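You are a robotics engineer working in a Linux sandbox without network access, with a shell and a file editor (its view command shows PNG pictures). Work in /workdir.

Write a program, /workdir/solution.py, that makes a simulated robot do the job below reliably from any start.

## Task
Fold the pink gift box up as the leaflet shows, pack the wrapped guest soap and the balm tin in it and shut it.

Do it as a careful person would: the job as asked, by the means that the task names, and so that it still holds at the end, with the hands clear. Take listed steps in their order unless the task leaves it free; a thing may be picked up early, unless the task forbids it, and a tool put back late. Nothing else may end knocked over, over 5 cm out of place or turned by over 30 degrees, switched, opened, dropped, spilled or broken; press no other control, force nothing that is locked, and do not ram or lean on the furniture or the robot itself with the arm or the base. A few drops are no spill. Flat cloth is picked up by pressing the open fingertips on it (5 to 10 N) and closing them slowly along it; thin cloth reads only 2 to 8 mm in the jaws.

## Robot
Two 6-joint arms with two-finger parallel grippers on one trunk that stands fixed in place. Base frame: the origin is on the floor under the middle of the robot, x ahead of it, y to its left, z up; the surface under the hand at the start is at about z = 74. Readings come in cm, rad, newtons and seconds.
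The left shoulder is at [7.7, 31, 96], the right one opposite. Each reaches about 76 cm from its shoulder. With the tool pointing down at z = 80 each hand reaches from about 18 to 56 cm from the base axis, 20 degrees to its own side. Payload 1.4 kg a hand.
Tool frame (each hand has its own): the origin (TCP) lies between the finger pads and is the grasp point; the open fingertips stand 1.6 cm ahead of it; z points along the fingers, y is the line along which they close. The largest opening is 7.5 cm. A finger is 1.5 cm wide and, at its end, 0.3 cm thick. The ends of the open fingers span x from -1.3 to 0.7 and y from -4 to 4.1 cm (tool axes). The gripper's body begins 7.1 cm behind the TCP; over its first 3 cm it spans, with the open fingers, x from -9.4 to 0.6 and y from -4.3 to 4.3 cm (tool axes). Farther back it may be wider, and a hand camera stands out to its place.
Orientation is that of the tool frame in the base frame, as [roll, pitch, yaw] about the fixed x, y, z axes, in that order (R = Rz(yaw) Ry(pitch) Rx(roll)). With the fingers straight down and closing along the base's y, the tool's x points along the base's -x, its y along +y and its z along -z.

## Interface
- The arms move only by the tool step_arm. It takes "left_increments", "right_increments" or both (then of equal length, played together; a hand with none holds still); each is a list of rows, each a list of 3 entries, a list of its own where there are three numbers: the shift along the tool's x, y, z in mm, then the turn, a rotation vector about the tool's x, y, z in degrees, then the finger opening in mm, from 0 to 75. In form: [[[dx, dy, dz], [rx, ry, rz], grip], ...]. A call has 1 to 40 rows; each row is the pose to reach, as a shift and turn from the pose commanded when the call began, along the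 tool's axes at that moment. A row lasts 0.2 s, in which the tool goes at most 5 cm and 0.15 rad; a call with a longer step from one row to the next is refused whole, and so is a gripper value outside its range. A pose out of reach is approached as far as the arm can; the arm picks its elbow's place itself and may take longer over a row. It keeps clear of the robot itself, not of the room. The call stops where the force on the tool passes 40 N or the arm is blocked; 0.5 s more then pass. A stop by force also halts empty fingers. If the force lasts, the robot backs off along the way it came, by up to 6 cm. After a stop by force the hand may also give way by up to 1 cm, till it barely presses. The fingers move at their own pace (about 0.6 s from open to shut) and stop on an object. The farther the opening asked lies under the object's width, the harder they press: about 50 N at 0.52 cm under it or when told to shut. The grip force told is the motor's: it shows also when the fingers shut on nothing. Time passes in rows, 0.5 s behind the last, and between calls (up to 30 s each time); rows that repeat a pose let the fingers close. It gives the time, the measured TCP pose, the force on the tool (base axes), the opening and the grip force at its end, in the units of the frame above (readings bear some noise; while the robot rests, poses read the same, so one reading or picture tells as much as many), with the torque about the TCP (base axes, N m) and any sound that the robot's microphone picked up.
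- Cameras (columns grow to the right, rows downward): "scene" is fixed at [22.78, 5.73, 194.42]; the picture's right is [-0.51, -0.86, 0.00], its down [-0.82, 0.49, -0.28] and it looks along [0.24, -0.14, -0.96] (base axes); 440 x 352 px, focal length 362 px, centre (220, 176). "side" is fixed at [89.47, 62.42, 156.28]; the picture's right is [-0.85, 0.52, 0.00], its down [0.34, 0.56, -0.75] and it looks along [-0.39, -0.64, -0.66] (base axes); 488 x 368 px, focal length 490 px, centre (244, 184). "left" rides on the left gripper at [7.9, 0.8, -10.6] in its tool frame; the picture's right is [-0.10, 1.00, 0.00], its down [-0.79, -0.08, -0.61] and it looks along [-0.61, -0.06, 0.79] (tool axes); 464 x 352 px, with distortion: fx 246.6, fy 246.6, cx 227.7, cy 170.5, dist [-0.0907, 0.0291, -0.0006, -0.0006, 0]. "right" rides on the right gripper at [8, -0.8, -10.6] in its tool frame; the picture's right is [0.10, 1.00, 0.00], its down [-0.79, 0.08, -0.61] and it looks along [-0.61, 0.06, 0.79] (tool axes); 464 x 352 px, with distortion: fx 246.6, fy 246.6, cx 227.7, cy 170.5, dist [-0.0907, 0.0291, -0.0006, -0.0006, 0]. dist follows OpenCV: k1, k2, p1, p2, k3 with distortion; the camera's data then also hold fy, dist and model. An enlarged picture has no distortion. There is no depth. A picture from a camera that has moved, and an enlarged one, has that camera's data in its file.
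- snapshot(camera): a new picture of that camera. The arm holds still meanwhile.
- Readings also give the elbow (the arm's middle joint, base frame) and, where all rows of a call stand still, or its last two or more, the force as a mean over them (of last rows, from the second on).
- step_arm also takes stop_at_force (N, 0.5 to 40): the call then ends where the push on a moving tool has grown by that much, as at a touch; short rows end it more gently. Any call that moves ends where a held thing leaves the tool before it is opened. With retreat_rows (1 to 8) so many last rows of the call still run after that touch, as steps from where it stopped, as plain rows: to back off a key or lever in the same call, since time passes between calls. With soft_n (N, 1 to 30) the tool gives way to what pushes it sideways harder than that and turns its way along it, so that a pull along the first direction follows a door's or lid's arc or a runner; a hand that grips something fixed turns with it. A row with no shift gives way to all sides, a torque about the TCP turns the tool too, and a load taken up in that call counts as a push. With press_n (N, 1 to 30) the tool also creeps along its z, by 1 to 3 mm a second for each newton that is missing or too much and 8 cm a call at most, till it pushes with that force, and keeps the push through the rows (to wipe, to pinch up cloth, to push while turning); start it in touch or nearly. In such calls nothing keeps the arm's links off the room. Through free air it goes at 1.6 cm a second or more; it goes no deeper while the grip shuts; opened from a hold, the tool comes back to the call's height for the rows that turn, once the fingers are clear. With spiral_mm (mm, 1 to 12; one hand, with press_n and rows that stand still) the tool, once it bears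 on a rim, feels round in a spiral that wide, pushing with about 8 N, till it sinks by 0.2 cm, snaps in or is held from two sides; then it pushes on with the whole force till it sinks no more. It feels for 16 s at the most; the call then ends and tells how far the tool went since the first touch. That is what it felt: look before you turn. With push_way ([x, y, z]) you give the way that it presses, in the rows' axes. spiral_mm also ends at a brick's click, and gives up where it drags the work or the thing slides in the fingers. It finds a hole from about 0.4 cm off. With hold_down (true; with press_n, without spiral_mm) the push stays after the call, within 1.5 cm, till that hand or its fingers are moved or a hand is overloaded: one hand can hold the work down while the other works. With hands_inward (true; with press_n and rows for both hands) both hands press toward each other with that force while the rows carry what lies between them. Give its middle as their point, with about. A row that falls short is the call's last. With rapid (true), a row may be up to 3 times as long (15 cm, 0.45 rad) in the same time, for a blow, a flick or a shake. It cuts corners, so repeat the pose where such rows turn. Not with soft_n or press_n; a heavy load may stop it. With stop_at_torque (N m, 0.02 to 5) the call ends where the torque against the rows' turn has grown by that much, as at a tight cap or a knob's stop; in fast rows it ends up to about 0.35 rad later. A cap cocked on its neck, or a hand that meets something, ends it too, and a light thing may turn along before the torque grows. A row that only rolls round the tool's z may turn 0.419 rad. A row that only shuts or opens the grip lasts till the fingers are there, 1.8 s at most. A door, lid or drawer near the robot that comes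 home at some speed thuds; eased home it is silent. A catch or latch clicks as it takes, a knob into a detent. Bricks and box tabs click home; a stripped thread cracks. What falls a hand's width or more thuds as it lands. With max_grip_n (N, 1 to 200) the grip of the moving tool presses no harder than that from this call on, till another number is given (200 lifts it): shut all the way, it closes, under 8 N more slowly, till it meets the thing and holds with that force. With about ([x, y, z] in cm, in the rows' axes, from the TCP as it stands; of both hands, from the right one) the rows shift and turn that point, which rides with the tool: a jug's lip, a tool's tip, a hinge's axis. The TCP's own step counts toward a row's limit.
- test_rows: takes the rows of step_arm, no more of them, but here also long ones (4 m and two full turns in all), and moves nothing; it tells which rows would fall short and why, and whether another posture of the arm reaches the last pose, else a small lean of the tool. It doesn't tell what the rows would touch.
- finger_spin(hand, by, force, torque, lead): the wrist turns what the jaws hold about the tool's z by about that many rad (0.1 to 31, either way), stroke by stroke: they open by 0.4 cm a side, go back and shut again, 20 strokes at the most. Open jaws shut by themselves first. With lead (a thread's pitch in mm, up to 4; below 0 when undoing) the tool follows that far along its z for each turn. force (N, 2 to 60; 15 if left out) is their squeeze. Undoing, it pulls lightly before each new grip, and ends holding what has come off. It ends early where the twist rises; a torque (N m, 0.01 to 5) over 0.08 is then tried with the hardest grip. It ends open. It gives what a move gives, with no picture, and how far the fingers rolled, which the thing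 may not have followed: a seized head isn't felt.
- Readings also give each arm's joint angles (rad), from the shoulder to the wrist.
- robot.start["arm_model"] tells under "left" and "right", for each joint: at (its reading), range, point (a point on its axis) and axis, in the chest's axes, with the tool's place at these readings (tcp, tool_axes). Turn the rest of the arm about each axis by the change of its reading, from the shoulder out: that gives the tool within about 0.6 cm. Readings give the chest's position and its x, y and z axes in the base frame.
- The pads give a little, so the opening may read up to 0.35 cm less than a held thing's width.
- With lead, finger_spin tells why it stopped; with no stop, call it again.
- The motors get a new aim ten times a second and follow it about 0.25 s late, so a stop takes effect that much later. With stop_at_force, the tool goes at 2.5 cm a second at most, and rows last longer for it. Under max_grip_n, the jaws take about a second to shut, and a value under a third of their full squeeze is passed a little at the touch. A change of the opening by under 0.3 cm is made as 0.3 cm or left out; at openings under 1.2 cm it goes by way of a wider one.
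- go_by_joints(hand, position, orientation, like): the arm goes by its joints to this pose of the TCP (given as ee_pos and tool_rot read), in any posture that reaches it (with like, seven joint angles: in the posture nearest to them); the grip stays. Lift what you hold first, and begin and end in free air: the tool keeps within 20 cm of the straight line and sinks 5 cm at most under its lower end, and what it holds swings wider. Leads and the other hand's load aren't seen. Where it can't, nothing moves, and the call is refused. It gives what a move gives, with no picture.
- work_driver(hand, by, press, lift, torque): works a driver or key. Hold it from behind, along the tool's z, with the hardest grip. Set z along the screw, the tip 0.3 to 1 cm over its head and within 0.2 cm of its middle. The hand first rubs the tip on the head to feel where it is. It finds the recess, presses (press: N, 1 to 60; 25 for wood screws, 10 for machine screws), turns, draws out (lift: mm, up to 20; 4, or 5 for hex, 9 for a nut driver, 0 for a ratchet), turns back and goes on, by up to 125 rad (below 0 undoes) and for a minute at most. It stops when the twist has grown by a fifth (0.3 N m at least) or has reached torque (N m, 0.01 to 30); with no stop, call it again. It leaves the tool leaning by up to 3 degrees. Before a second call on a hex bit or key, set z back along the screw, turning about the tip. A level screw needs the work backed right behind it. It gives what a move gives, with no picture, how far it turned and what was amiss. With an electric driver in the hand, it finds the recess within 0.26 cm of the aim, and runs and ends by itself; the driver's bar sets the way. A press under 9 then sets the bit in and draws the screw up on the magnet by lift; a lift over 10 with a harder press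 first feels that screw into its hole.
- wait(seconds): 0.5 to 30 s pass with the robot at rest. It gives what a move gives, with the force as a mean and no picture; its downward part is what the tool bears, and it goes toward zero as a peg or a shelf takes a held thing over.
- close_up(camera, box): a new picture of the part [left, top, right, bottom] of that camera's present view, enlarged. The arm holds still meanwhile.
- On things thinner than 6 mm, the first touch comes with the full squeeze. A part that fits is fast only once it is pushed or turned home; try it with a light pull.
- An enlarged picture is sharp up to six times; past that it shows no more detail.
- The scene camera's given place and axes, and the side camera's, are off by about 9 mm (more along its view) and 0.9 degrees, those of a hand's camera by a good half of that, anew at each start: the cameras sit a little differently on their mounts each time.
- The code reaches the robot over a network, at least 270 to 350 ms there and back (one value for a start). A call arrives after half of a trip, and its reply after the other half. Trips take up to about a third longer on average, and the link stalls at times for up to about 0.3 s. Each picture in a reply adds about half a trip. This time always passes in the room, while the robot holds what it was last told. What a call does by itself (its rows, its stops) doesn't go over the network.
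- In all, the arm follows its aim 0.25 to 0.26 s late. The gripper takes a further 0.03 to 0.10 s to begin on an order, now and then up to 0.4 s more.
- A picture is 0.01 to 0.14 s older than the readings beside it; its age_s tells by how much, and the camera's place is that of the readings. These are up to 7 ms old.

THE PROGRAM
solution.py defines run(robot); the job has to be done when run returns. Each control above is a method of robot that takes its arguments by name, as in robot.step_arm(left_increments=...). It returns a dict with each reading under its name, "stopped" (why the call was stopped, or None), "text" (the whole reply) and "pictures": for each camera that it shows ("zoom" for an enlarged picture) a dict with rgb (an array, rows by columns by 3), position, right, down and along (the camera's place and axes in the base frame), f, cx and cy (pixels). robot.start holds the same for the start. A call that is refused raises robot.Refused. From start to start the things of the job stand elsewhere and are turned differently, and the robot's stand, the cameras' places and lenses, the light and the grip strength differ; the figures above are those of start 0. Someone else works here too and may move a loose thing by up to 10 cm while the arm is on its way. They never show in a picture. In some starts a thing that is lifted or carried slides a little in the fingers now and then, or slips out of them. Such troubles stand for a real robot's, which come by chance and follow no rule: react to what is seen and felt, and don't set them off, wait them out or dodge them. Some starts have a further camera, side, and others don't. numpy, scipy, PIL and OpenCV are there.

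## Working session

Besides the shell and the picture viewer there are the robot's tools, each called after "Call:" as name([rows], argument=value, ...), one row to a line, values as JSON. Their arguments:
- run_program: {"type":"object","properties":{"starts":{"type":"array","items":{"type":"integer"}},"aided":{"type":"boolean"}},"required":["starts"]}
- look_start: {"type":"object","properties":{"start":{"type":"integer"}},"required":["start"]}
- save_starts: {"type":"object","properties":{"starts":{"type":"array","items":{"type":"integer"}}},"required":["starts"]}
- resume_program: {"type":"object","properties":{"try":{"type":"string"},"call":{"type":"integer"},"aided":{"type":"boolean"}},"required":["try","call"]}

Start 0 reads:
clock: 0.0
left_ee_pos: [27.57, 44.9, 100.2]
left_tool_rot: [3.137, 0.005, -3.14]
left_wrist_force: [-0.1, 0.0, 0.8]
left_wrist_torque: [-0.01, 0.0, 0.0]
left_width: 7.5
left_gripper_force: 0.0
left_joint angles: [-0.52, 0.099, 0.0, 1.634, 1.401, 1.573, -0.518]
left_elbow: [10.01, 32.31, 122.3]
right_ee_pos: [35.98, -16.4, 95.24]
right_tool_rot: [3.131, 0.005, 3.14]
right_wrist_force: [0.2, 0.3, -0.1]
right_wrist_torque: [0.03, -0.02, 0.01]
right_width: 7.5
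right_gripper_force: 0.1
right_joint angles: [0.374, 0.372, 0.0, 1.491, 1.271, 1.562, 0.375]
right_elbow: [16.8, -25.79, 120.59]
chest position: [0.01, -0.0, 96.0]
chest axes: [[1.0, -0.0004, 0.0], [0.0004, 1.0, 0.0], [0.0, 0.0, 1.0]]
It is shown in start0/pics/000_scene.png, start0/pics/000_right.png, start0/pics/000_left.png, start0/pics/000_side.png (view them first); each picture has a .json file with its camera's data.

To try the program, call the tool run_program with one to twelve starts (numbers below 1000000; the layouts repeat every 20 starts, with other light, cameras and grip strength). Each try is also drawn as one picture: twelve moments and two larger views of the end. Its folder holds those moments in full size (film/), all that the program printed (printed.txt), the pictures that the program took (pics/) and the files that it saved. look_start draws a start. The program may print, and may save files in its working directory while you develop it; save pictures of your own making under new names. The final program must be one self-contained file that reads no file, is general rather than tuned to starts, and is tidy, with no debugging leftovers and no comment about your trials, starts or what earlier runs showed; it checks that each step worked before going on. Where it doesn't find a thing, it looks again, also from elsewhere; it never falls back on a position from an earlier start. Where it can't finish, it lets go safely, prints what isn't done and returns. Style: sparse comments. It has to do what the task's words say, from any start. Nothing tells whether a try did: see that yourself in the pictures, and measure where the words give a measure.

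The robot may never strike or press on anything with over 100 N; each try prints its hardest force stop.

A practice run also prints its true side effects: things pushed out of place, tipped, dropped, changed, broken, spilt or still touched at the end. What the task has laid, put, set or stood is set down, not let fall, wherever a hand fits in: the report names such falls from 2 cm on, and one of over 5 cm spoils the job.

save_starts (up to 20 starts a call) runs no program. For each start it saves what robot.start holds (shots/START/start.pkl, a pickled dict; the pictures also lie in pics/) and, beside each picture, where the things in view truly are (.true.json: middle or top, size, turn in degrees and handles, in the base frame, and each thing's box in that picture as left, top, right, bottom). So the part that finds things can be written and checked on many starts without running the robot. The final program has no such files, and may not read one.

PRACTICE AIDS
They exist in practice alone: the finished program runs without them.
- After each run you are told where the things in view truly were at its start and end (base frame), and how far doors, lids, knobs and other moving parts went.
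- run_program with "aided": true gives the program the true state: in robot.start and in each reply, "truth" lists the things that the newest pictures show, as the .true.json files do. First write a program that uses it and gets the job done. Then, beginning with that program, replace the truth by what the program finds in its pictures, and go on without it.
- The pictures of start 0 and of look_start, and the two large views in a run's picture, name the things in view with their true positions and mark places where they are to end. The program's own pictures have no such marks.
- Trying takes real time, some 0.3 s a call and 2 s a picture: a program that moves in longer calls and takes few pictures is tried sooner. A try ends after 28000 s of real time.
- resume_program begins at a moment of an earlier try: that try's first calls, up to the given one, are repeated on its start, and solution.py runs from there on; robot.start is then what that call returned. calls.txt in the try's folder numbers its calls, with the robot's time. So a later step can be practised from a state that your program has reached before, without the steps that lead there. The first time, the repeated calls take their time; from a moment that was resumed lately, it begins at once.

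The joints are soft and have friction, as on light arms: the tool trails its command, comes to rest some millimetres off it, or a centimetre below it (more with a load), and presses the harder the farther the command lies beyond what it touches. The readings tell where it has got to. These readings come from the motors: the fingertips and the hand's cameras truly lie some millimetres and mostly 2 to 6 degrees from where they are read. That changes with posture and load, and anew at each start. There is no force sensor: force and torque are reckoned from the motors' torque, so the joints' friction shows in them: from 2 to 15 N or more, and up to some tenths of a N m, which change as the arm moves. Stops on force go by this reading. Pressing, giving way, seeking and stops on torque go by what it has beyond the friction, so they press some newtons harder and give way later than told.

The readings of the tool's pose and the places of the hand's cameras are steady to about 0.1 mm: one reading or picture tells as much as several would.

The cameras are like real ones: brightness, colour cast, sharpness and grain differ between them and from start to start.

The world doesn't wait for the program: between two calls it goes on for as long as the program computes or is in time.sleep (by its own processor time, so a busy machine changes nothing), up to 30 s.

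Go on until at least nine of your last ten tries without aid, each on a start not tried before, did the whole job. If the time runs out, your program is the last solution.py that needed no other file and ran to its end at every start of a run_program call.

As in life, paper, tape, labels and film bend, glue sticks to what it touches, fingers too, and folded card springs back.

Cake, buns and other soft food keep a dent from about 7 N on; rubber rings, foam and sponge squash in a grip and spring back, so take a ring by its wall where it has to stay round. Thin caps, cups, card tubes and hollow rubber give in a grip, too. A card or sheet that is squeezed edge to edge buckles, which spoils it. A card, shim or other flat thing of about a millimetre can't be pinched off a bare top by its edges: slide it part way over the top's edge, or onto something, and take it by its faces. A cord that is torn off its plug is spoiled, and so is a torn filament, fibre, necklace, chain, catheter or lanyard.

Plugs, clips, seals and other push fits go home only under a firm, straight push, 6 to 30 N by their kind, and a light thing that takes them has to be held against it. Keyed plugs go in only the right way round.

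```bash
cd /workdir; ls -laR . | head -60; nproc; free -g; python3 -V; cat start0/pics/*.json | head -150
```

```text
.:
total 16
drwxr-xr-x  4 agent agent 4096 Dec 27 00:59 .
drwxr-xr-x 22 root  root  4096 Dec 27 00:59 ..
drwxr-xr-x  2 agent agent 4096 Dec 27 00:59 pics
drwxr-xr-x  3 agent agent 4096 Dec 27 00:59 start0

./pics:
total 8
drwxr-xr-x 2 agent agent 4096 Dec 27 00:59 .
drwxr-xr-x 4 agent agent 4096 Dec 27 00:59 ..

./start0:
total 12
drwxr-xr-x 3 agent agent 4096 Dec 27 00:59 .
drwxr-xr-x 4 agent agent 4096 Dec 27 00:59 ..
drwxr-xr-x 2 agent agent 4096 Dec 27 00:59 pics

./start0/pics:
total 1000
drwxr-xr-x 2 agent agent   4096 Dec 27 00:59 .
drwxr-xr-x 3 agent agent   4096 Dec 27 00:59 ..
-rw-r--r-- 1 agent agent    277 Jan  1  1970 000_left.json
-rw-r--r-- 1 agent agent 198487 Jan  1  1970 000_left.png
-rw-r--r-- 1 agent agent    277 Jan  1  1970 000_right.json
-rw-r--r-- 1 agent agent 224748 Jan  1  1970 000_right.png
-rw-r--r-- 1 agent agent    195 Jan  1  1970 000_scene.json
-rw-r--r-- 1 agent agent 280293 Jan  1  1970 000_scene.png
-rw-r--r-- 1 agent agent    195 Jan  1  1970 000_side.json
-rw-r--r-- 1 agent agent 286780 Jan  1  1970 000_side.png
2
               total        used        free      shared  buff/cache   available
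Mem:               3           0           3           0           0           3
Swap:              0           0           0
Python 3.13.15
{"position": [19.53, 45.61, 110.76], "right": [0.0952, 0.9955, 0.0049], "down": [0.7843, -0.0781, 0.6155], "along": [0.6131, -0.0547, -0.7881], "f": 246.6, "cx": 227.7, "cy": 170.5, "fy": 246.6, "dist": [-0.0907, 0.0291, -0.0006, -0.0006, 0], "model": "radial", "age_s": 0.032}{"position": [27.92, -17.36, 105.91], "right": [-0.0964, 0.9953, 0.0098], "down": [0.7838, 0.0698, 0.6171], "along": [0.6135, 0.0671, -0.7868], "f": 246.6, "cx": 227.7, "cy": 170.5, "fy": 246.6, "dist": [-0.0907, 0.0291, -0.0006, -0.0006, 0], "model": "radial", "age_s": 0.048}{"position": [22.78, 5.73, 194.42], "right": [-0.5142, -0.8577, 0.0], "down": [-0.8237, 0.4938, -0.2787], "along": [0.239, -0.1433, -0.9604], "f": 362.2, "cx": 220.0, "cy": 176.0, "age_s": 0.048}{"position": [89.47, 62.42, 156.28], "right": [-0.8523, 0.523, 0.0], "down": [0.3445, 0.5613, -0.7525], "along": [-0.3936, -0.6413, -0.6586], "f": 489.9, "cx": 244.0, "cy": 184.0, "age_s": 0.075}
```

View /workdir/start0/pics/000_scene.png

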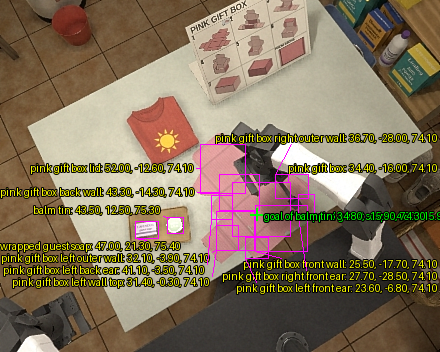

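View /workdir/start0/pics/000_right.png

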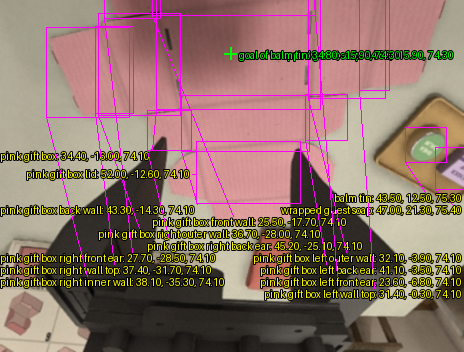

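View /workdir/start0/pics/000_left.png

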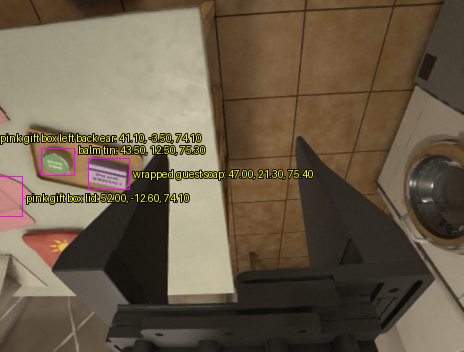

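View /workdir/start0/pics/000_side.png

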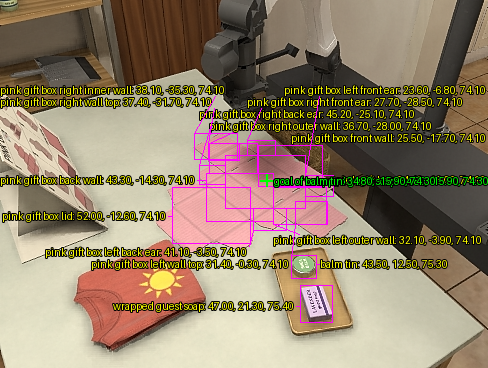

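Call:
save_starts(starts=[0,1,2,3,4,5,6,7,8,9,10,11,12,13,14,15,16,17,18,19])

```text
shots/0: start.pkl, pics/000_scene.true.json, pics/000_right.true.json, pics/000_left.true.json, pics/000_side.true.json
shots/1: start.pkl, pics/000_scene.true.json, pics/000_right.true.json, pics/000_left.true.json, pics/000_side.true.json
shots/2: start.pkl, pics/000_scene.true.json, pics/000_right.true.json, pics/000_left.true.json, pics/000_side.true.json
shots/3: start.pkl, pics/000_scene.true.json, pics/000_right.true.json, pics/000_left.true.json, pics/000_side.true.json
shots/4: start.pkl, pics/000_scene.true.json, pics/000_right.true.json, pics/000_left.true.json, pics/000_side.true.json
shots/5: start.pkl, pics/000_scene.true.json, pics/000_right.true.json, pics/000_left.true.json, pics/000_side.true.json
shots/6: start.pkl, pics/000_scene.true.json, pics/000_right.true.json, pics/000_left.true.json, pics/000_side.true.json
shots/7: start.pkl, pics/000_scene.true.json, pics/000_right.true.json, pics/000_left.true.json, pics/000_side.true.json
shots/8: start.pkl, pics/000_scene.true.json, pics/000_right.true.json, pics/000_left.true.json, pics/000_side.true.json
shots/9: start.pkl, pics/000_scene.true.json, pics/000_right.true.json, pics/000_left.true.json, pics/000_side.true.json
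shots/10: start.pkl, pics/000_scene.true.json, pics/000_right.true.json, pics/000_left.true.json, pics/000_side.true.json
shots/11: start.pkl, pics/000_scene.true.json, pics/000_right.true.json, pics/000_left.true.json, pics/000_side.true.json
shots/12: start.pkl, pics/000_scene.true.json, pics/000_right.true.json, pics/000_left.true.json, pics/000_side.true.json
shots/13: start.pkl, pics/000_scene.true.json, pics/000_right.true.json, pics/000_left.true.json, pics/000_side.true.json
shots/14: start.pkl, pics/000_scene.true.json, pics/000_right.true.json, pics/000_left.true.json, pics/000_side.true.json
shots/15: start.pkl, pics/000_scene.true.json, pics/000_right.true.json, pics/000_left.true.json, pics/000_side.true.json
shots/16: start.pkl, pics/000_scene.true.json, pics/000_right.true.json, pics/000_left.true.json, pics/000_side.true.json
shots/17: start.pkl, pics/000_scene.true.json, pics/000_right.true.json, pics/000_left.true.json, pics/000_side.true.json
shots/18: start.pkl, pics/000_scene.true.json, pics/000_right.true.json, pics/000_left.true.json, pics/000_side.true.json
shots/19: start.pkl, pics/000_scene.true.json, pics/000_right.true.json, pics/000_left.true.json, pics/000_side.true.json
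```

```bash
cd /workdir; ls shots/0 shots/0/pics; python3 -c "
import json
d=json.load(open('shots/0/pics/000_scene.true.json'))
print(type(d))
for t in (d if isinstance(d,list) else d.items()): print(t)
"; python3 -c "
import pickle
d=pickle.load(open('shots/0/start.pkl','rb'))
for k,v in d.items():
    if k=='pictures':
        for c,p in v.items(): print(c,{a:(b.shape if a=='rgb' else b) for a,b in p.items()})
    else: print(k,':',v)
"; pip list 2>/dev/null
```

```text
shots/0:
pics
start.pkl

shots/0/pics:
000_left.json
000_left.png
000_left.true.json
000_right.json
000_right.png
000_right.true.json
000_scene.json
000_scene.png
000_scene.true.json
000_side.json
000_side.png
000_side.true.json
<class 'dict'>
('time_s', 0.0)
('things', [{'name': 'pink gift box', 'centre': [34.4, -16.0, 74.1], 'size': [17.6, 11.3, 0.3], 'yaw': -79.0, 'tilt': 0, 'foot_top_z': [74.0, 74.3], 'box': [232, 182, 290, 236]}, {'name': 'wrapped guest soap', 'centre': [47.0, 21.3, 75.4], 'size': [7.0, 4.5, 2.0], 'yaw': -112.0, 'tilt': 0, 'foot_top_z': [74.4, 76.4], 'box': [135, 221, 158, 238]}, {'name': 'pink gift box inside', 'top': [34.8, -15.9, 74.3], 'size': [13.2, 8.6], 'yaw': -79.0}, {'name': 'balm tin', 'centre': [43.5, 12.5, 75.3], 'size': [5.0, 5.0, 1.8], 'yaw': -112.0, 'tilt': 0, 'foot_top_z': [74.4, 76.2], 'box': [167, 217, 183, 233]}, {'name': 'pink gift box back wall', 'centre': [43.3, -14.3, 74.1], 'moves': 'turns', 'axis': [0.19, -0.98, 0.0], 'pivot': [39.9, -14.9, 74.1], 'now': -0.0, 'shut_open': [90.0, 0.0], 'box': [219, 174, 259, 210]}, {'name': 'pink gift box front wall', 'centre': [25.5, -17.7, 74.1], 'moves': 'turns', 'axis': [-0.19, 0.98, 0.0], 'pivot': [28.8, -17.0, 74.1], 'now': 0.0, 'shut_open': [90.0, 0.0], 'box': [255, 205, 307, 251]}, {'name': 'pink gift box right outer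 wall', 'centre': [36.7, -28.0, 74.1], 'moves': 'turns', 'axis': [-0.98, -0.19, 0.0], 'pivot': [36.1, -24.6, 74.1], 'now': -0.0, 'shut_open': [90.0, 0.0], 'box': [275, 174, 308, 198]}, {'name': 'pink gift box right back ear', 'centre': [45.2, -25.1, 74.1], 'handles': [[45.2, -27.1, 74.1]], 'moves': 'turns', 'axis': [-0.98, -0.19, 0.0], 'pivot': [45.0, -22.6, 74.1], 'now': 0.0, 'shut_open': [90.0, 0.0]}, {'name': 'pink gift box left outer wall', 'centre': [32.1, -3.9, 74.1], 'moves': 'turns', 'axis': [0.98, 0.19, 0.0], 'pivot': [32.7, -7.3, 74.1], 'now': -0.0, 'shut_open': [90.0, 0.0], 'box': [216, 211, 254, 250]}, {'name': 'pink gift box left back ear', 'centre': [41.1, -3.5, 74.1], 'handles': [[40.3, -1.7, 74.1]], 'moves': 'turns', 'axis': [0.98, 0.19, 0.0], 'pivot': [41.8, -5.9, 74.1], 'now': 0.0, 'shut_open': [90.0, 0.0], 'box': [211, 195, 232, 219]}, {'name': 'pink gift box right front ear', 'centre': [27.7, -28.5, 74.1], 'handles': [[28.5, -30.3, 74.1]], 'moves': 'turns', 'axis': [-0.98, -0.19, 0.0], 'pivot': [27.0, -26.0, 74.1], 'now': -0.0, 'shut_open': [90.0, 0.0], 'box': [298, 194, 314, 217]}, {'name': 'pink gift box right wall top', 'centre': [37.4, -31.7, 74.1], 'moves': 'turns', 'axis': [-0.98, -0.19, 0.0], 'pivot': [37.3, -31.3, 74.1], 'now': 0.0, 'shut_open': [90.0, 0.0]}, {'name': 'pink gift box left front ear', 'centre': [23.6, -6.8, 74.1], 'handles': [[23.6, -4.9, 74.1]], 'moves': 'turns', 'axis': [0.98, 0.19, 0.0], 'pivot': [23.8, -9.3, 74.1], 'now': -0.0, 'shut_open': [90.0, 0.0], 'box': [245, 237, 268, 258]}, {'name': 'pink gift box lid', 'centre': [52.0, -12.6, 74.1], 'moves': 'turns', 'axis': [0.19, -0.98, 0.0], 'pivot': [46.6, -13.6, 74.1], 'now': -0.0, 'shut_open': [90.0, 0.0], 'box': [200, 144, 245, 193]}, {'name': 'pink gift box left wall top',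 'centre': [31.4, -0.3, 74.1], 'moves': 'turns', 'axis': [0.98, 0.19, 0.0], 'pivot': [31.5, -0.6, 74.1], 'now': 0.0, 'shut_open': [90.0, 0.0], 'box': [216, 225, 238, 250]}, {'name': 'pink gift box right inner wall', 'centre': [38.1, -35.3, 74.1], 'handles': [[38.6, -37.8, 74.1]], 'moves': 'turns', 'axis': [-0.98, -0.19, 0.0], 'pivot': [37.5, -32.0, 74.1], 'now': 0.0, 'shut_open': [90.0, 0.0]}])
stopped : None
text : clock: 0.0
left_ee_pos: [27.57, 44.9, 100.2]
left_tool_rot: [3.137, 0.005, -3.14]
left_wrist_force: [-0.1, 0.0, 0.8]
left_wrist_torque: [-0.01, 0.0, 0.0]
left_width: 7.5
left_gripper_force: 0.0
left_joint angles: [-0.52, 0.099, 0.0, 1.634, 1.401, 1.573, -0.518]
left_elbow: [10.01, 32.31, 122.3]
right_ee_pos: [35.98, -16.4, 95.24]
right_tool_rot: [3.131, 0.005, 3.14]
right_wrist_force: [0.2, 0.3, -0.1]
right_wrist_torque: [0.03, -0.02, 0.01]
right_width: 7.5
right_gripper_force: 0.1
right_joint angles: [0.374, 0.372, 0.0, 1.491, 1.271, 1.562, 0.375]
right_elbow: [16.8, -25.79, 120.59]
chest position: [0.01, -0.0, 96.0]
chest axes: [[1.0, -0.0004, 0.0], [0.0004, 1.0, 0.0], [0.0, 0.0, 1.0]]
clock : 0.0
left_ee_pos : [27.57, 44.9, 100.2]
left_tool_rot : [3.137, 0.005, -3.14]
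left_wrist_force : [-0.1, 0.0, 0.8]
left_wrist_torque : [-0.01, 0.0, 0.0]
left_width : 7.5
left_gripper_force : 0.0
left_joint angles : [-0.52, 0.099, 0.0, 1.634, 1.401, 1.573, -0.518]
left_elbow : [10.01, 32.31, 122.3]
right_ee_pos : [35.98, -16.4, 95.24]
right_tool_rot : [3.131, 0.005, 3.14]
right_wrist_force : [0.2, 0.3, -0.1]
right_wrist_torque : [0.03, -0.02, 0.01]
right_width : 7.5
right_gripper_force : 0.1
right_joint angles : [0.374, 0.372, 0.0, 1.491, 1.271, 1.562, 0.375]
right_elbow : [16.8, -25.79, 120.59]
chest position : [0.01, -0.0, 96.0]
chest axes : [[1.0, -0.0004, 0.0], [0.0004, 1.0, 0.0], [0.0, 0.0, 1.0]]
scene {'position': array([ 22.78,   5.73, 194.42]), 'right': array([-0.5142, -0.8577,  0.    ]), 'down': array([-0.8237,  0.4938, -0.2787]), 'along': array([ 0.239 , -0.1433, -0.9604]), 'f': 362.2, 'cx': 220.0, 'cy': 176.0, 'age_s': 0.048, 'rgb': (352, 440, 3)}
right {'position': array([ 27.92, -17.36, 105.91]), 'right': array([-0.0964,  0.9953,  0.0098]), 'down': array([0.7838, 0.0698, 0.6171]), 'along': array([ 0.6135,  0.0671, -0.7868]), 'f': 246.6, 'cx': 227.7, 'cy': 170.5, 'fy': 246.6, 'dist': array([-0.0907,  0.0291, -0.0006, -0.0006,  0.    ]), 'model': 'radial', 'age_s': 0.048, 'rgb': (352, 464, 3)}
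left {'position': array([ 19.53,  45.61, 110.76]), 'right': array([0.0952, 0.9955, 0.0049]), 'down': array([ 0.7843, -0.0781,  0.6155]), 'along': array([ 0.6131, -0.0547, -0.7881]), 'f': 246.6, 'cx': 227.7, 'cy': 170.5, 'fy': 246.6, 'dist': array([-0.0907,  0.0291, -0.0006, -0.0006,  0.    ]), 'model': 'radial', 'age_s': 0.032, 'rgb': (352, 464, 3)}
side {'position': array([ 89.47,  62.42, 156.28]), 'right': array([-0.8523,  0.523 ,  0.    ]), 'down': array([ 0.3445,  0.5613, -0.7525]), 'along': array([-0.3936, -0.6413, -0.6586]), 'f': 489.9, 'cx': 244.0, 'cy': 184.0, 'age_s': 0.075, 'rgb': (368, 488, 3)}
arm_model : {'left': {'at': [-0.52046, 0.09913, 0.0, 1.63363, 1.4022, 1.57289, -0.51854], 'range': [[-2.58309, 3.01942], [-1.53589, 2.05949], [0.0, 0.0], [0.03491, 3.05433], [-1.53589, 1.53589], [0.03491, 3.10669], [-2.05949, 2.05949]], 'point': [[6.0, 30.0, -4.09], [7.74, 30.99, 0.0], [7.74, 30.99, 0.0], [10.0, 32.29, 26.27], [31.82, 44.8, 28.24], [35.29, 46.79, 20.87], [31.88, 44.84, 17.31]], 'axis': [[0.0, 0.0, -1.0], [-0.4973, 0.8676, 0.0], [0.0, 0.0, 0.0], [-0.4973, 0.8676, 0.0], [-0.4973, 0.8676, 0.0], [0.8676, 0.4973, 0.0067], [-0.0048, -0.0051, 1.0]], 'slides': [False, False, False, False, False, False, False], 'tcp': [27.54, 44.9, 4.19], 'tool_axes': [[-1.0, -0.002, -0.0048], [-0.002, 1.0, 0.0051], [0.0048, 0.0051, -1.0]]}, 'right': {'at': [0.37315, 0.37176, 0.0, 1.49086, 1.27008, 1.56259, 0.37455], 'range': [[-2.58309, 3.01942], [-1.53589, 2.05949], [0.0, 0.0], [0.03491, 3.05433], [-1.53589, 1.53589], [0.03491, 3.10669], [-2.05949, 2.05949]], 'point': [[6.0, -30.0, -4.09], [7.86, -29.27, 0.0], [7.86, -29.27, 0.0], [16.79, -25.77, 24.6], [40.25, -16.59, 23.29], [43.99, -15.13, 15.93], [40.33, -16.53, 12.36]], 'axis': [[0.0, 0.0, 1.0], [-0.3645, 0.9312, 0.0], [0.0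, 0.0, 0.0], [-0.3645, 0.9312, 0.0], [-0.3645, 0.9312, 0.0], [-0.9312, -0.3645, -0.0088], [0.0052, 0.0109, -0.9999]], 'slides': [False, False, False, False, False, False, False], 'tcp': [36.0, -16.38, -0.76], 'tool_axes': [[-1.0, 0.0014, -0.0052], [0.0013, 0.9999, 0.0109], [0.0052, 0.0109, -0.9999]]}}
```

```bash
cd /workdir; python3 -c "
import json,glob,os,pickle
for s in range(20):
    T={}
    for f in glob.glob(f'shots/{s}/pics/*.true.json'):
        for t in json.load(open(f))['things']: T[t['name']]=t
    d=pickle.load(open(f'shots/{s}/start.pkl','rb'))
    b=T['pink gift box']
    print(s,b['centre'],b['size'],b['yaw'],'|',[(k[:9],T[k].get('centre'),T[k].get('size'),T[k].get('yaw')) for k in T if 'pink' not in k],T.get('pink gift box inside',{}).get('size'),list(d['pictures']))
    print('    ',d['left_ee_pos'],d['right_ee_pos'],d['chest position'],d['pictures']['scene']['position'],d['pictures']['scene']['f'], d['pictures']['scene']['rgb'].shape)
"; python3 -m pip list 2>/dev/null; which gcc g++ cc; python3 -c "import mujoco"; python3 -c "import matplotlib"
```

```text
0 [34.4, -16.0, 74.1] [17.6, 11.3, 0.3] -79.0 | [('wrapped g', [47.0, 21.3, 75.4], [7.0, 4.5, 2.0], -112.0), ('balm tin', [43.5, 12.5, 75.3], [5.0, 5.0, 1.8], -112.0)] [13.2, 8.6] ['scene', 'right', 'left', 'side']
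     [27.57, 44.9, 100.2] [35.98, -16.4, 95.24] [0.01, -0.0, 96.0] [ 22.78   5.73 194.42] 362.2 (352, 440, 3)
1 [36.3, -14.6, 74.1] [17.6, 11.3, 0.3] -77.0 | [('wrapped g', [44.2, 16.7, 75.4], [7.0, 4.5, 2.0], 73.0), ('balm tin', [47.0, 25.7, 75.3], [5.0, 5.0, 1.8], 73.0)] [13.2, 8.6] ['scene', 'right', 'left', 'side']
     [26.55, 46.35, 100.55] [30.86, -12.54, 95.24] [0.01, -0.0, 96.0] [ 22.78  20.72 186.03] 337.2 (352, 440, 3)
2 [27.4, -5.3, 74.1] [17.6, 11.3, 0.3] -94.0 | [('wrapped g', [41.5, 20.9, 75.4], [7.0, 4.5, 2.0], 155.0), ('balm tin', [33.0, 24.9, 75.3], [5.0, 5.0, 1.8], 155.0), ('bamboo tr', [37.7, 22.7, 74.6], [20.0, 12.0, 1.3], 155.0)] [13.2, 8.6] ['scene', 'right', 'left', 'side']
     [34.2, 24.18, 101.65] [27.02, -4.47, 95.25] [0.0, 0.01, 95.98] [ 36.36   7.33 184.05] 378.8 (352, 440, 3)
3 [39.4, -16.0, 74.1] [17.6, 11.3, 0.3] -78.0 | [('wrapped g', [48.6, 22.3, 75.4], [7.0, 4.5, 2.0], -36.0), ('balm tin', [56.3, 16.8, 75.3], [5.0, 5.0, 1.8], -36.0)] [13.2, 8.6] ['scene', 'right', 'left', 'side']
     [33.65, 51.39, 95.42] [30.29, -13.98, 98.96] [-0.02, 0.0, 95.99] [ 36.06  26.82 188.36] 384.7 (352, 440, 3)
4 [32.2, -17.3, 74.1] [17.6, 11.3, 0.3] -93.0 | [('wrapped g', [43.8, 26.1, 75.4], [7.0, 4.5, 2.0], -95.0), ('balm tin', [43.0, 16.8, 75.3], [5.0, 5.0, 1.8], -95.0), ('bamboo tr', [43.4, 22.0, 74.6], [20.0, 12.0, 1.3], -95.0)] [13.2, 8.6] ['scene', 'right', 'left', 'side']
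     [32.03, 9.27, 95.31] [35.89, -16.2, 95.25] [0.0, -0.01, 96.0] [ 29.41  11.02 184.53] 331.6 (352, 440, 3)
5 [32.2, -15.2, 74.1] [17.6, 11.3, 0.3] -122.0 | [('wrapped g', [35.4, 25.9, 75.4], [7.0, 4.5, 2.0], -94.0), ('balm tin', [34.7, 16.5, 75.3], [5.0, 5.0, 1.8], -94.0)] [13.2, 8.6] ['scene', 'right', 'left', 'side']
     [26.49, 45.68, 100.17] [34.85, -18.48, 95.24] [0.01, -0.01, 95.98] [ 22.58  24.04 187.15] 355.8 (352, 440, 3)
6 [40.6, -14.0, 74.1] [17.6, 11.3, 0.3] -119.0 | [('wrapped g', [56.9, 24.0, 75.4], [7.0, 4.5, 2.0], -146.0), ('balm tin', [49.1, 18.8, 75.3], [5.0, 5.0, 1.8], -146.0)] [13.2, 8.6] ['scene', 'right', 'left', 'side']
     [32.63, 52.62, 95.31] [30.93, -12.6, 95.27] [-0.01, -0.01, 96.0] [ 13.13  28.46 186.89] 416.3 (352, 440, 3)
7 [27.1, -6.9, 74.1] [17.6, 11.3, 0.3] -91.0 | [('wrapped g', [42.9, 31.3, 75.4], [7.0, 4.5, 2.0], -154.0), ('balm tin', [34.5, 27.2, 75.3], [5.0, 5.0, 1.8], -154.0), ('bamboo tr', [39.1, 29.5, 74.6], [20.0, 12.0, 1.3], -154.0)] [13.2, 8.6] ['scene', 'right', 'left', 'side']
     [33.14, 21.77, 95.26] [26.36, -6.8, 97.5] [-0.0, 0.0, 96.0] [ 12.54  25.55 177.74] 414.2 (352, 440, 3)
8 [27.4, 1.2, 74.1] [17.6, 11.3, 0.3] -73.0 | [('wrapped g', [36.4, 33.0, 75.4], [7.0, 4.5, 2.0], -36.0), ('balm tin', [44.0, 27.5, 75.3], [5.0, 5.0, 1.8], -36.0)] [13.2, 8.6] ['scene', 'right', 'left', 'side']
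     [28.82, 27.14, 102.86] [27.27, 0.29, 95.23] [0.01, -0.01, 96.0] [ 12.47   3.31 178.92] 374.0 (352, 440, 3)
9 [28.6, -15.4, 74.1] [17.6, 11.3, 0.3] -91.0 | [('wrapped g', [29.9, 18.9, 75.4], [7.0, 4.5, 2.0], 57.0), ('balm tin', [35.0, 26.7, 75.3], [5.0, 5.0, 1.8], 57.0), ('bamboo tr', [32.2, 22.4, 74.6], [20.0, 12.0, 1.3], 57.0)] [13.2, 8.6] ['scene', 'right', 'left', 'side']
     [31.46, 11.19, 95.33] [25.92, -46.38, 100.36] [0.02, 0.01, 96.0] [ 11.12 -36.74 183.03] 336.5 (352, 440, 3)
10 [29.1, -4.0, 74.1] [17.6, 11.3, 0.3] -59.0 | [('wrapped g', [40.5, 30.2, 75.4], [7.0, 4.5, 2.0], -27.0), ('balm tin', [48.9, 25.8, 75.3], [5.0, 5.0, 1.8], -27.0), ('bamboo tr', [44.3, 28.2, 74.6], [20.0, 12.0, 1.3], -27.0)] [13.2, 8.6] ['scene', 'right', 'left', 'side']
     [26.58, 58.38, 95.33] [37.2, -45.32, 95.01] [0.02, 0.0, 95.99] [ 14.74  25.13 184.56] 357.8 (352, 440, 3)
11 [37.7, -10.4, 74.1] [17.6, 11.3, 0.3] -68.0 | [('wrapped g', [32.4, 24.3, 75.4], [7.0, 4.5, 2.0], 92.0), ('balm tin', [32.1, 33.7, 75.3], [5.0, 5.0, 1.8], 92.0), ('bamboo tr', [32.3, 28.5, 74.6], [20.0, 12.0, 1.3], 92.0)] [13.2, 8.6] ['scene', 'right', 'left', 'side']
     [34.73, 18.67, 95.27] [26.18, -7.69, 101.07] [0.01, -0.0, 96.01] [ 17.94  11.99 185.88] 299.5 (352, 440, 3)
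12 [24.0, -5.3, 74.1] [17.6, 11.3, 0.3] -121.0 | [('wrapped g', [25.5, 30.8, 75.4], [7.0, 4.5, 2.0], 6.0), ('balm tin', [34.9, 31.8, 75.3], [5.0, 5.0, 1.8], 6.0), ('bamboo tr', [29.7, 31.3, 74.6], [20.0, 12.0, 1.3], 6.0)] [13.2, 8.6] ['scene', 'right', 'left', 'side']
     [31.09, 24.49, 100.8] [27.22, -1.39, 95.25] [0.01, -0.0, 96.0] [ 12.22  27.52 177.56] 315.7 (352, 440, 3)
13 [33.6, -28.9, 74.1] [17.6, 11.3, 0.3] -63.0 | [('wrapped g', [36.8, 8.2, 75.4], [7.0, 4.5, 2.0], -23.0), ('balm tin', [45.5, 4.5, 75.3], [5.0, 5.0, 1.8], -23.0)] [13.2, 8.6] ['scene', 'right', 'left', 'side']
     [30.67, 37.84, 95.12] [27.81, -28.05, 95.24] [0.01, 0.02, 96.0] [  3.7   -4.89 188.08] 390.0 (352, 440, 3)
14 [32.6, -4.4, 74.2] [17.6, 11.3, 0.3] -64.0 | [('wrapped g', [40.0, 24.5, 75.4], [7.0, 4.5, 2.0], 108.0), ('balm tin', [37.1, 33.4, 75.3], [5.0, 5.0, 1.8], 108.0), ('bamboo tr', [38.7, 28.5, 74.6], [20.0, 12.0, 1.3], 108.0)] [13.2, 8.6] ['scene', 'right', 'left', 'side']
     [32.27, 23.08, 101.95] [32.54, -7.85, 95.23] [0.0, -0.0, 95.99] [  7.92 -14.52 176.6 ] 382.0 (352, 440, 3)
15 [27.6, -16.1, 74.1] [17.6, 11.3, 0.3] -114.0 | [('wrapped g', [40.8, 26.5, 75.4], [7.0, 4.5, 2.0], -84.0), ('balm tin', [41.9, 17.1, 75.3], [5.0, 5.0, 1.8], -84.0), ('bamboo tr', [41.3, 22.3, 74.6], [20.0, 12.0, 1.3], -84.0)] [13.2, 8.6] ['scene', 'right', 'left', 'side']
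     [30.99, 12.59, 95.29] [25.18, -10.22, 101.36] [-0.0, 0.01, 96.0] [ 57.46  -8.51 181.92] 383.0 (352, 440, 3)
16 [37.0, -4.3, 74.1] [17.6, 11.3, 0.3] -55.0 | [('wrapped g', [39.6, 35.7, 75.4], [7.0, 4.5, 2.0], -132.0), ('balm tin', [33.3, 28.8, 75.3], [5.0, 5.0, 1.8], -132.0), ('bamboo tr', [36.8, 32.6, 74.6], [20.0, 12.0, 1.3], -132.0)] [13.2, 8.6] ['scene', 'right', 'left', 'side']
     [36.53, 27.21, 95.23] [27.25, -2.93, 95.24] [0.0, 0.01, 95.98] [ 29.59  11.44 181.75] 382.6 (352, 440, 3)
17 [27.7, -22.4, 74.1] [17.6, 11.3, 0.3] -54.0 | [('wrapped g', [33.1, 11.9, 75.4], [7.0, 4.5, 2.0], 133.0), ('balm tin', [26.7, 18.8, 75.3], [5.0, 5.0, 1.8], 133.0), ('bamboo tr', [30.2, 15.0, 74.6], [20.0, 12.0, 1.3], 133.0)] [13.2, 8.6] ['scene', 'right', 'left', 'side']
     [26.94, 5.05, 95.36] [29.71, -26.18, 98.65] [-0.0, 0.0, 96.0] [  4.7   -6.32 214.31] 483.6 (352, 440, 3)
18 [25.5, -18.3, 74.1] [17.6, 11.3, 0.3] -125.0 | [('wrapped g', [32.4, 16.2, 75.4], [7.0, 4.5, 2.0], -171.0), ('balm tin', [23.1, 14.8, 75.3], [5.0, 5.0, 1.8], -171.0), ('bamboo tr', [28.3, 15.6, 74.6], [20.0, 12.0, 1.3], -171.0)] [13.2, 8.6] ['scene', 'right', 'left', 'side']
     [27.03, 4.7, 95.31] [31.79, -23.26, 95.24] [-0.01, -0.0, 96.01] [  8.19  -6.69 178.31] 373.1 (352, 440, 3)
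19 [32.8, -13.7, 74.1] [17.6, 11.3, 0.3] -96.0 | [('wrapped g', [46.9, 30.3, 75.4], [7.0, 4.5, 2.0], -140.0), ('balm tin', [39.7, 24.2, 75.3], [5.0, 5.0, 1.8], -140.0), ('bamboo tr', [43.7, 27.6, 74.6], [20.0, 12.0, 1.3], -140.0)] [13.2, 8.6] ['scene', 'right', 'left', 'side']
     [33.94, 20.19, 95.19] [30.98, -12.44, 95.28] [0.01, 0.02, 95.99] [ 12.38  18.44 214.74] 483.6 (352, 440, 3)which: no gcc in (/usr/local/sbin:/usr/local/bin:/usr/sbin:/usr/bin:/sbin:/bin)
which: no g++ in (/usr/local/sbin:/usr/local/bin:/usr/sbin:/usr/bin:/sbin:/bin)
which: no cc in (/usr/local/sbin:/usr/local/bin:/usr/sbin:/usr/bin:/sbin:/bin)
Traceback (most recent call last):
  File "<string>", line 1, in <module>
    import matplotlib
ModuleNotFoundError: No module named 'matplotlib'
```

```bash
cd /workdir; mkdir -p v; python3 -c "
import pickle,numpy as np,cv2
ims=[]
for s in range(20):
    d=pickle.load(open(f'shots/{s}/start.pkl','rb'))
    im=d['pictures']['scene']['rgb'].copy()
    im=cv2.resize(im,(440,352))
    cv2.putText(im,str(s),(5,20),0,0.7,(255,255,0),2)
    ims.append(im)
for k in range(2):
    a=ims[k*10:k*10+10]+[ims[0]*0]*2
    g=np.vstack([np.hstack(a[i*4:i*4+4]) for i in range(3)])
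    cv2.imwrite(f'v/scenes{k}.png',g[:,:,::-1])
"
```

```text
(no output)
```

View /workdir/v/scenes0.png

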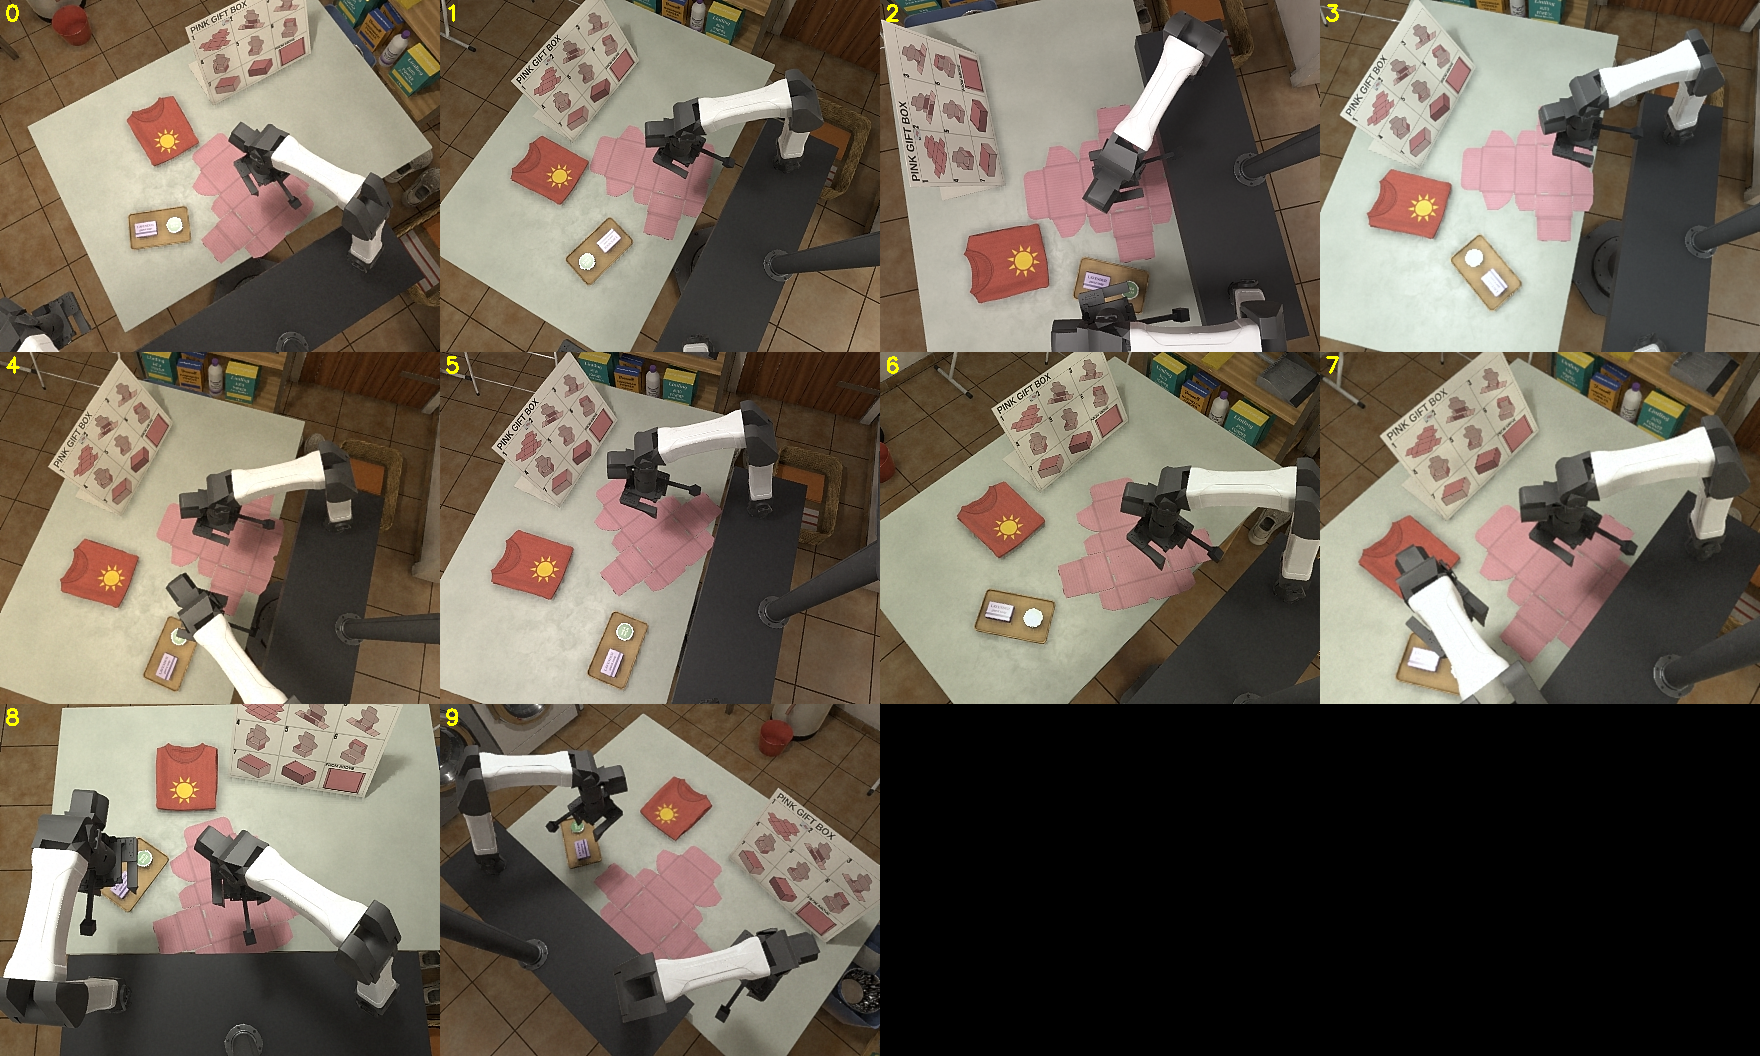

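View /workdir/v/scenes1.png

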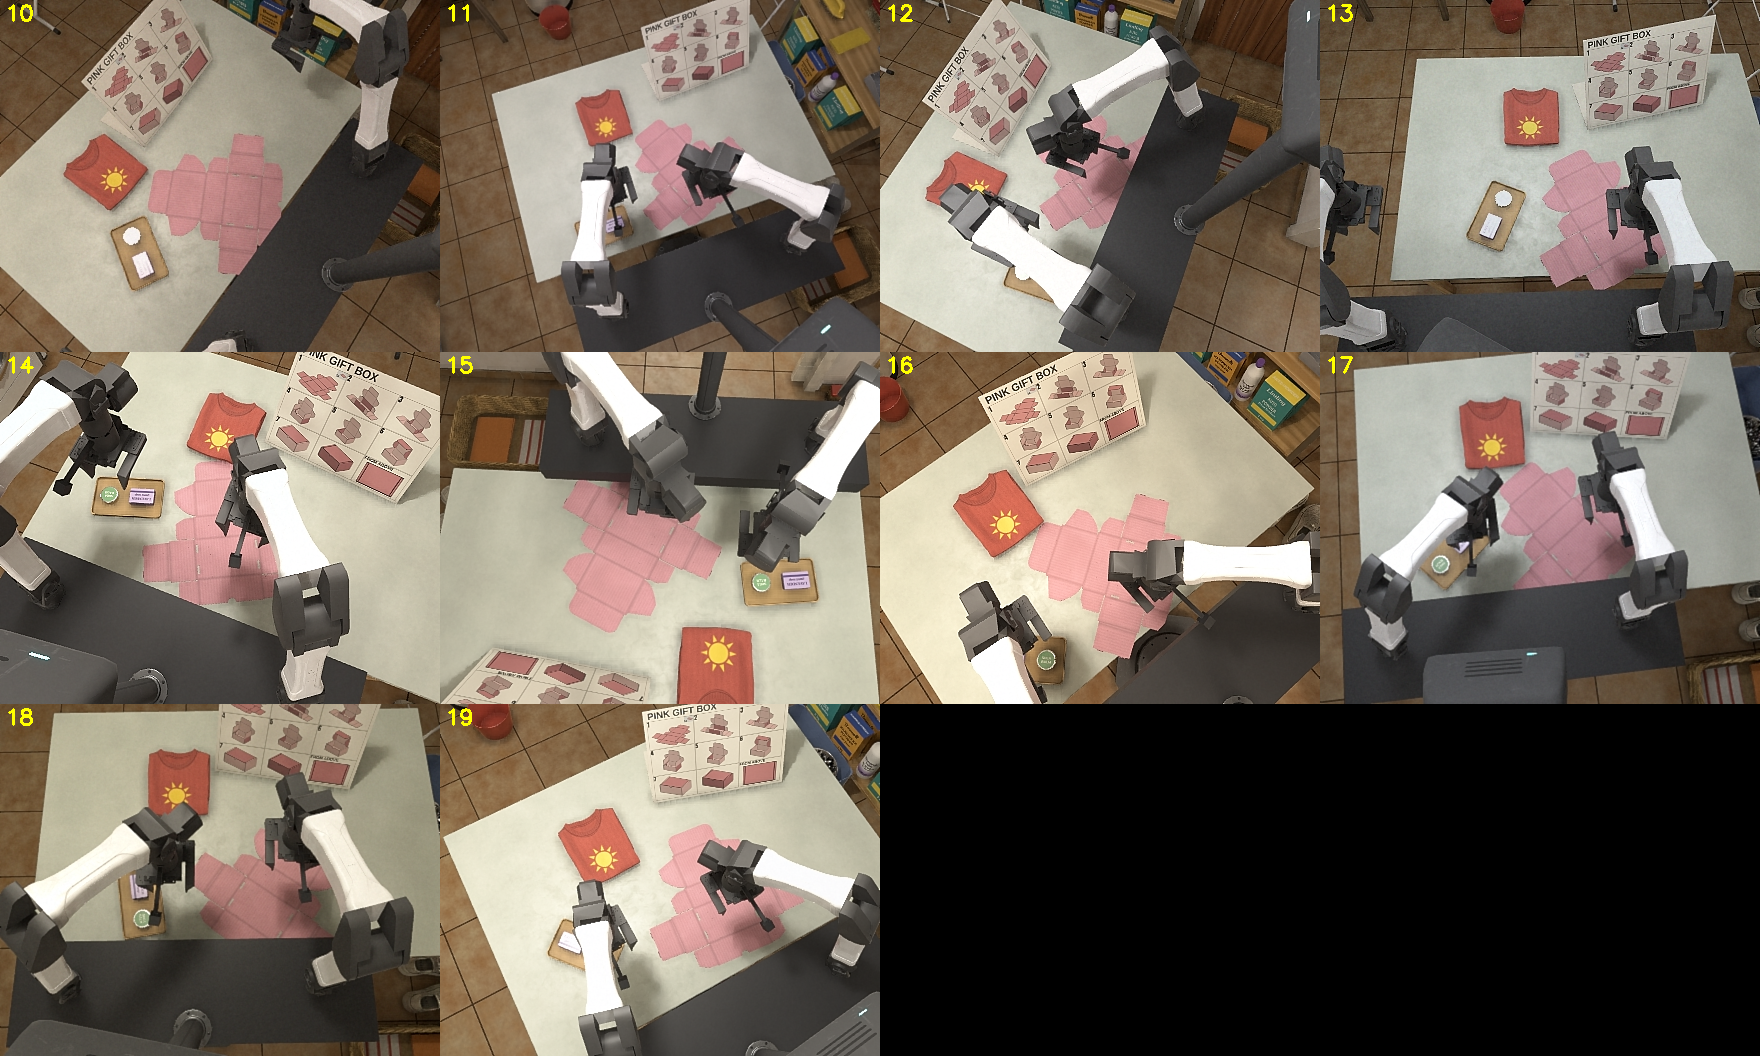

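```bash
cd /workdir; for m in mujoco numpy scipy cv2 PIL numba skimage sklearn torch; do python3 -c "import $m; print('$m', getattr($m,'__version__',''))" 2>&1 | tail -1; done
```

```text
mujoco 3.10.0
numpy 2.3.5
scipy 1.16.1
cv2 4.12.0
PIL 12.3.0
ModuleNotFoundError: No module named 'numba'
ModuleNotFoundError: No module named 'skimage'
ModuleNotFoundError: No module named 'sklearn'
ModuleNotFoundError: No module named 'torch'
```

```bash
cd /workdir; cat > solution.py <<'E'
import numpy as np, cv2, json
def run(robot):
    def sv(n,r):
        for c,p in r['pictures'].items():
            print(n,c,p['rgb'].shape)
    print(robot.start['truth'] if 'truth' in robot.start else None)
    r=robot.close_up(camera='scene',box=[75,20,220,150]); sv('a',r); print(r['text'])
    r=robot.close_up(camera='scene',box=[75,50,150,125]); sv('a',r)
    r=robot.close_up(camera='scene',box=[125,20,200,95]); sv('a',r)
    r=robot.close_up(camera='scene',box=[115,70,190,145]); sv('a',r)
    r=robot.close_up(camera='scene',box=[140,125,295,280]); sv('a',r)
    r=robot.close_up(camera='scene',box=[140,150,220,240]); sv('a',r)
    r=robot.close_up(camera='scene',box=[200,190,290,280]); sv('a',r)
    r=robot.snapshot(camera='side'); sv('a',r)
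    r=robot.step_arm(right_increments=[[[0,0,-10],[0,0,0],75]]); print(r['text']); print(r.keys()); sv('b',r)
    print([a for a in dir(robot) if not a.startswith('_')])
E
```

```text
(no output)
```

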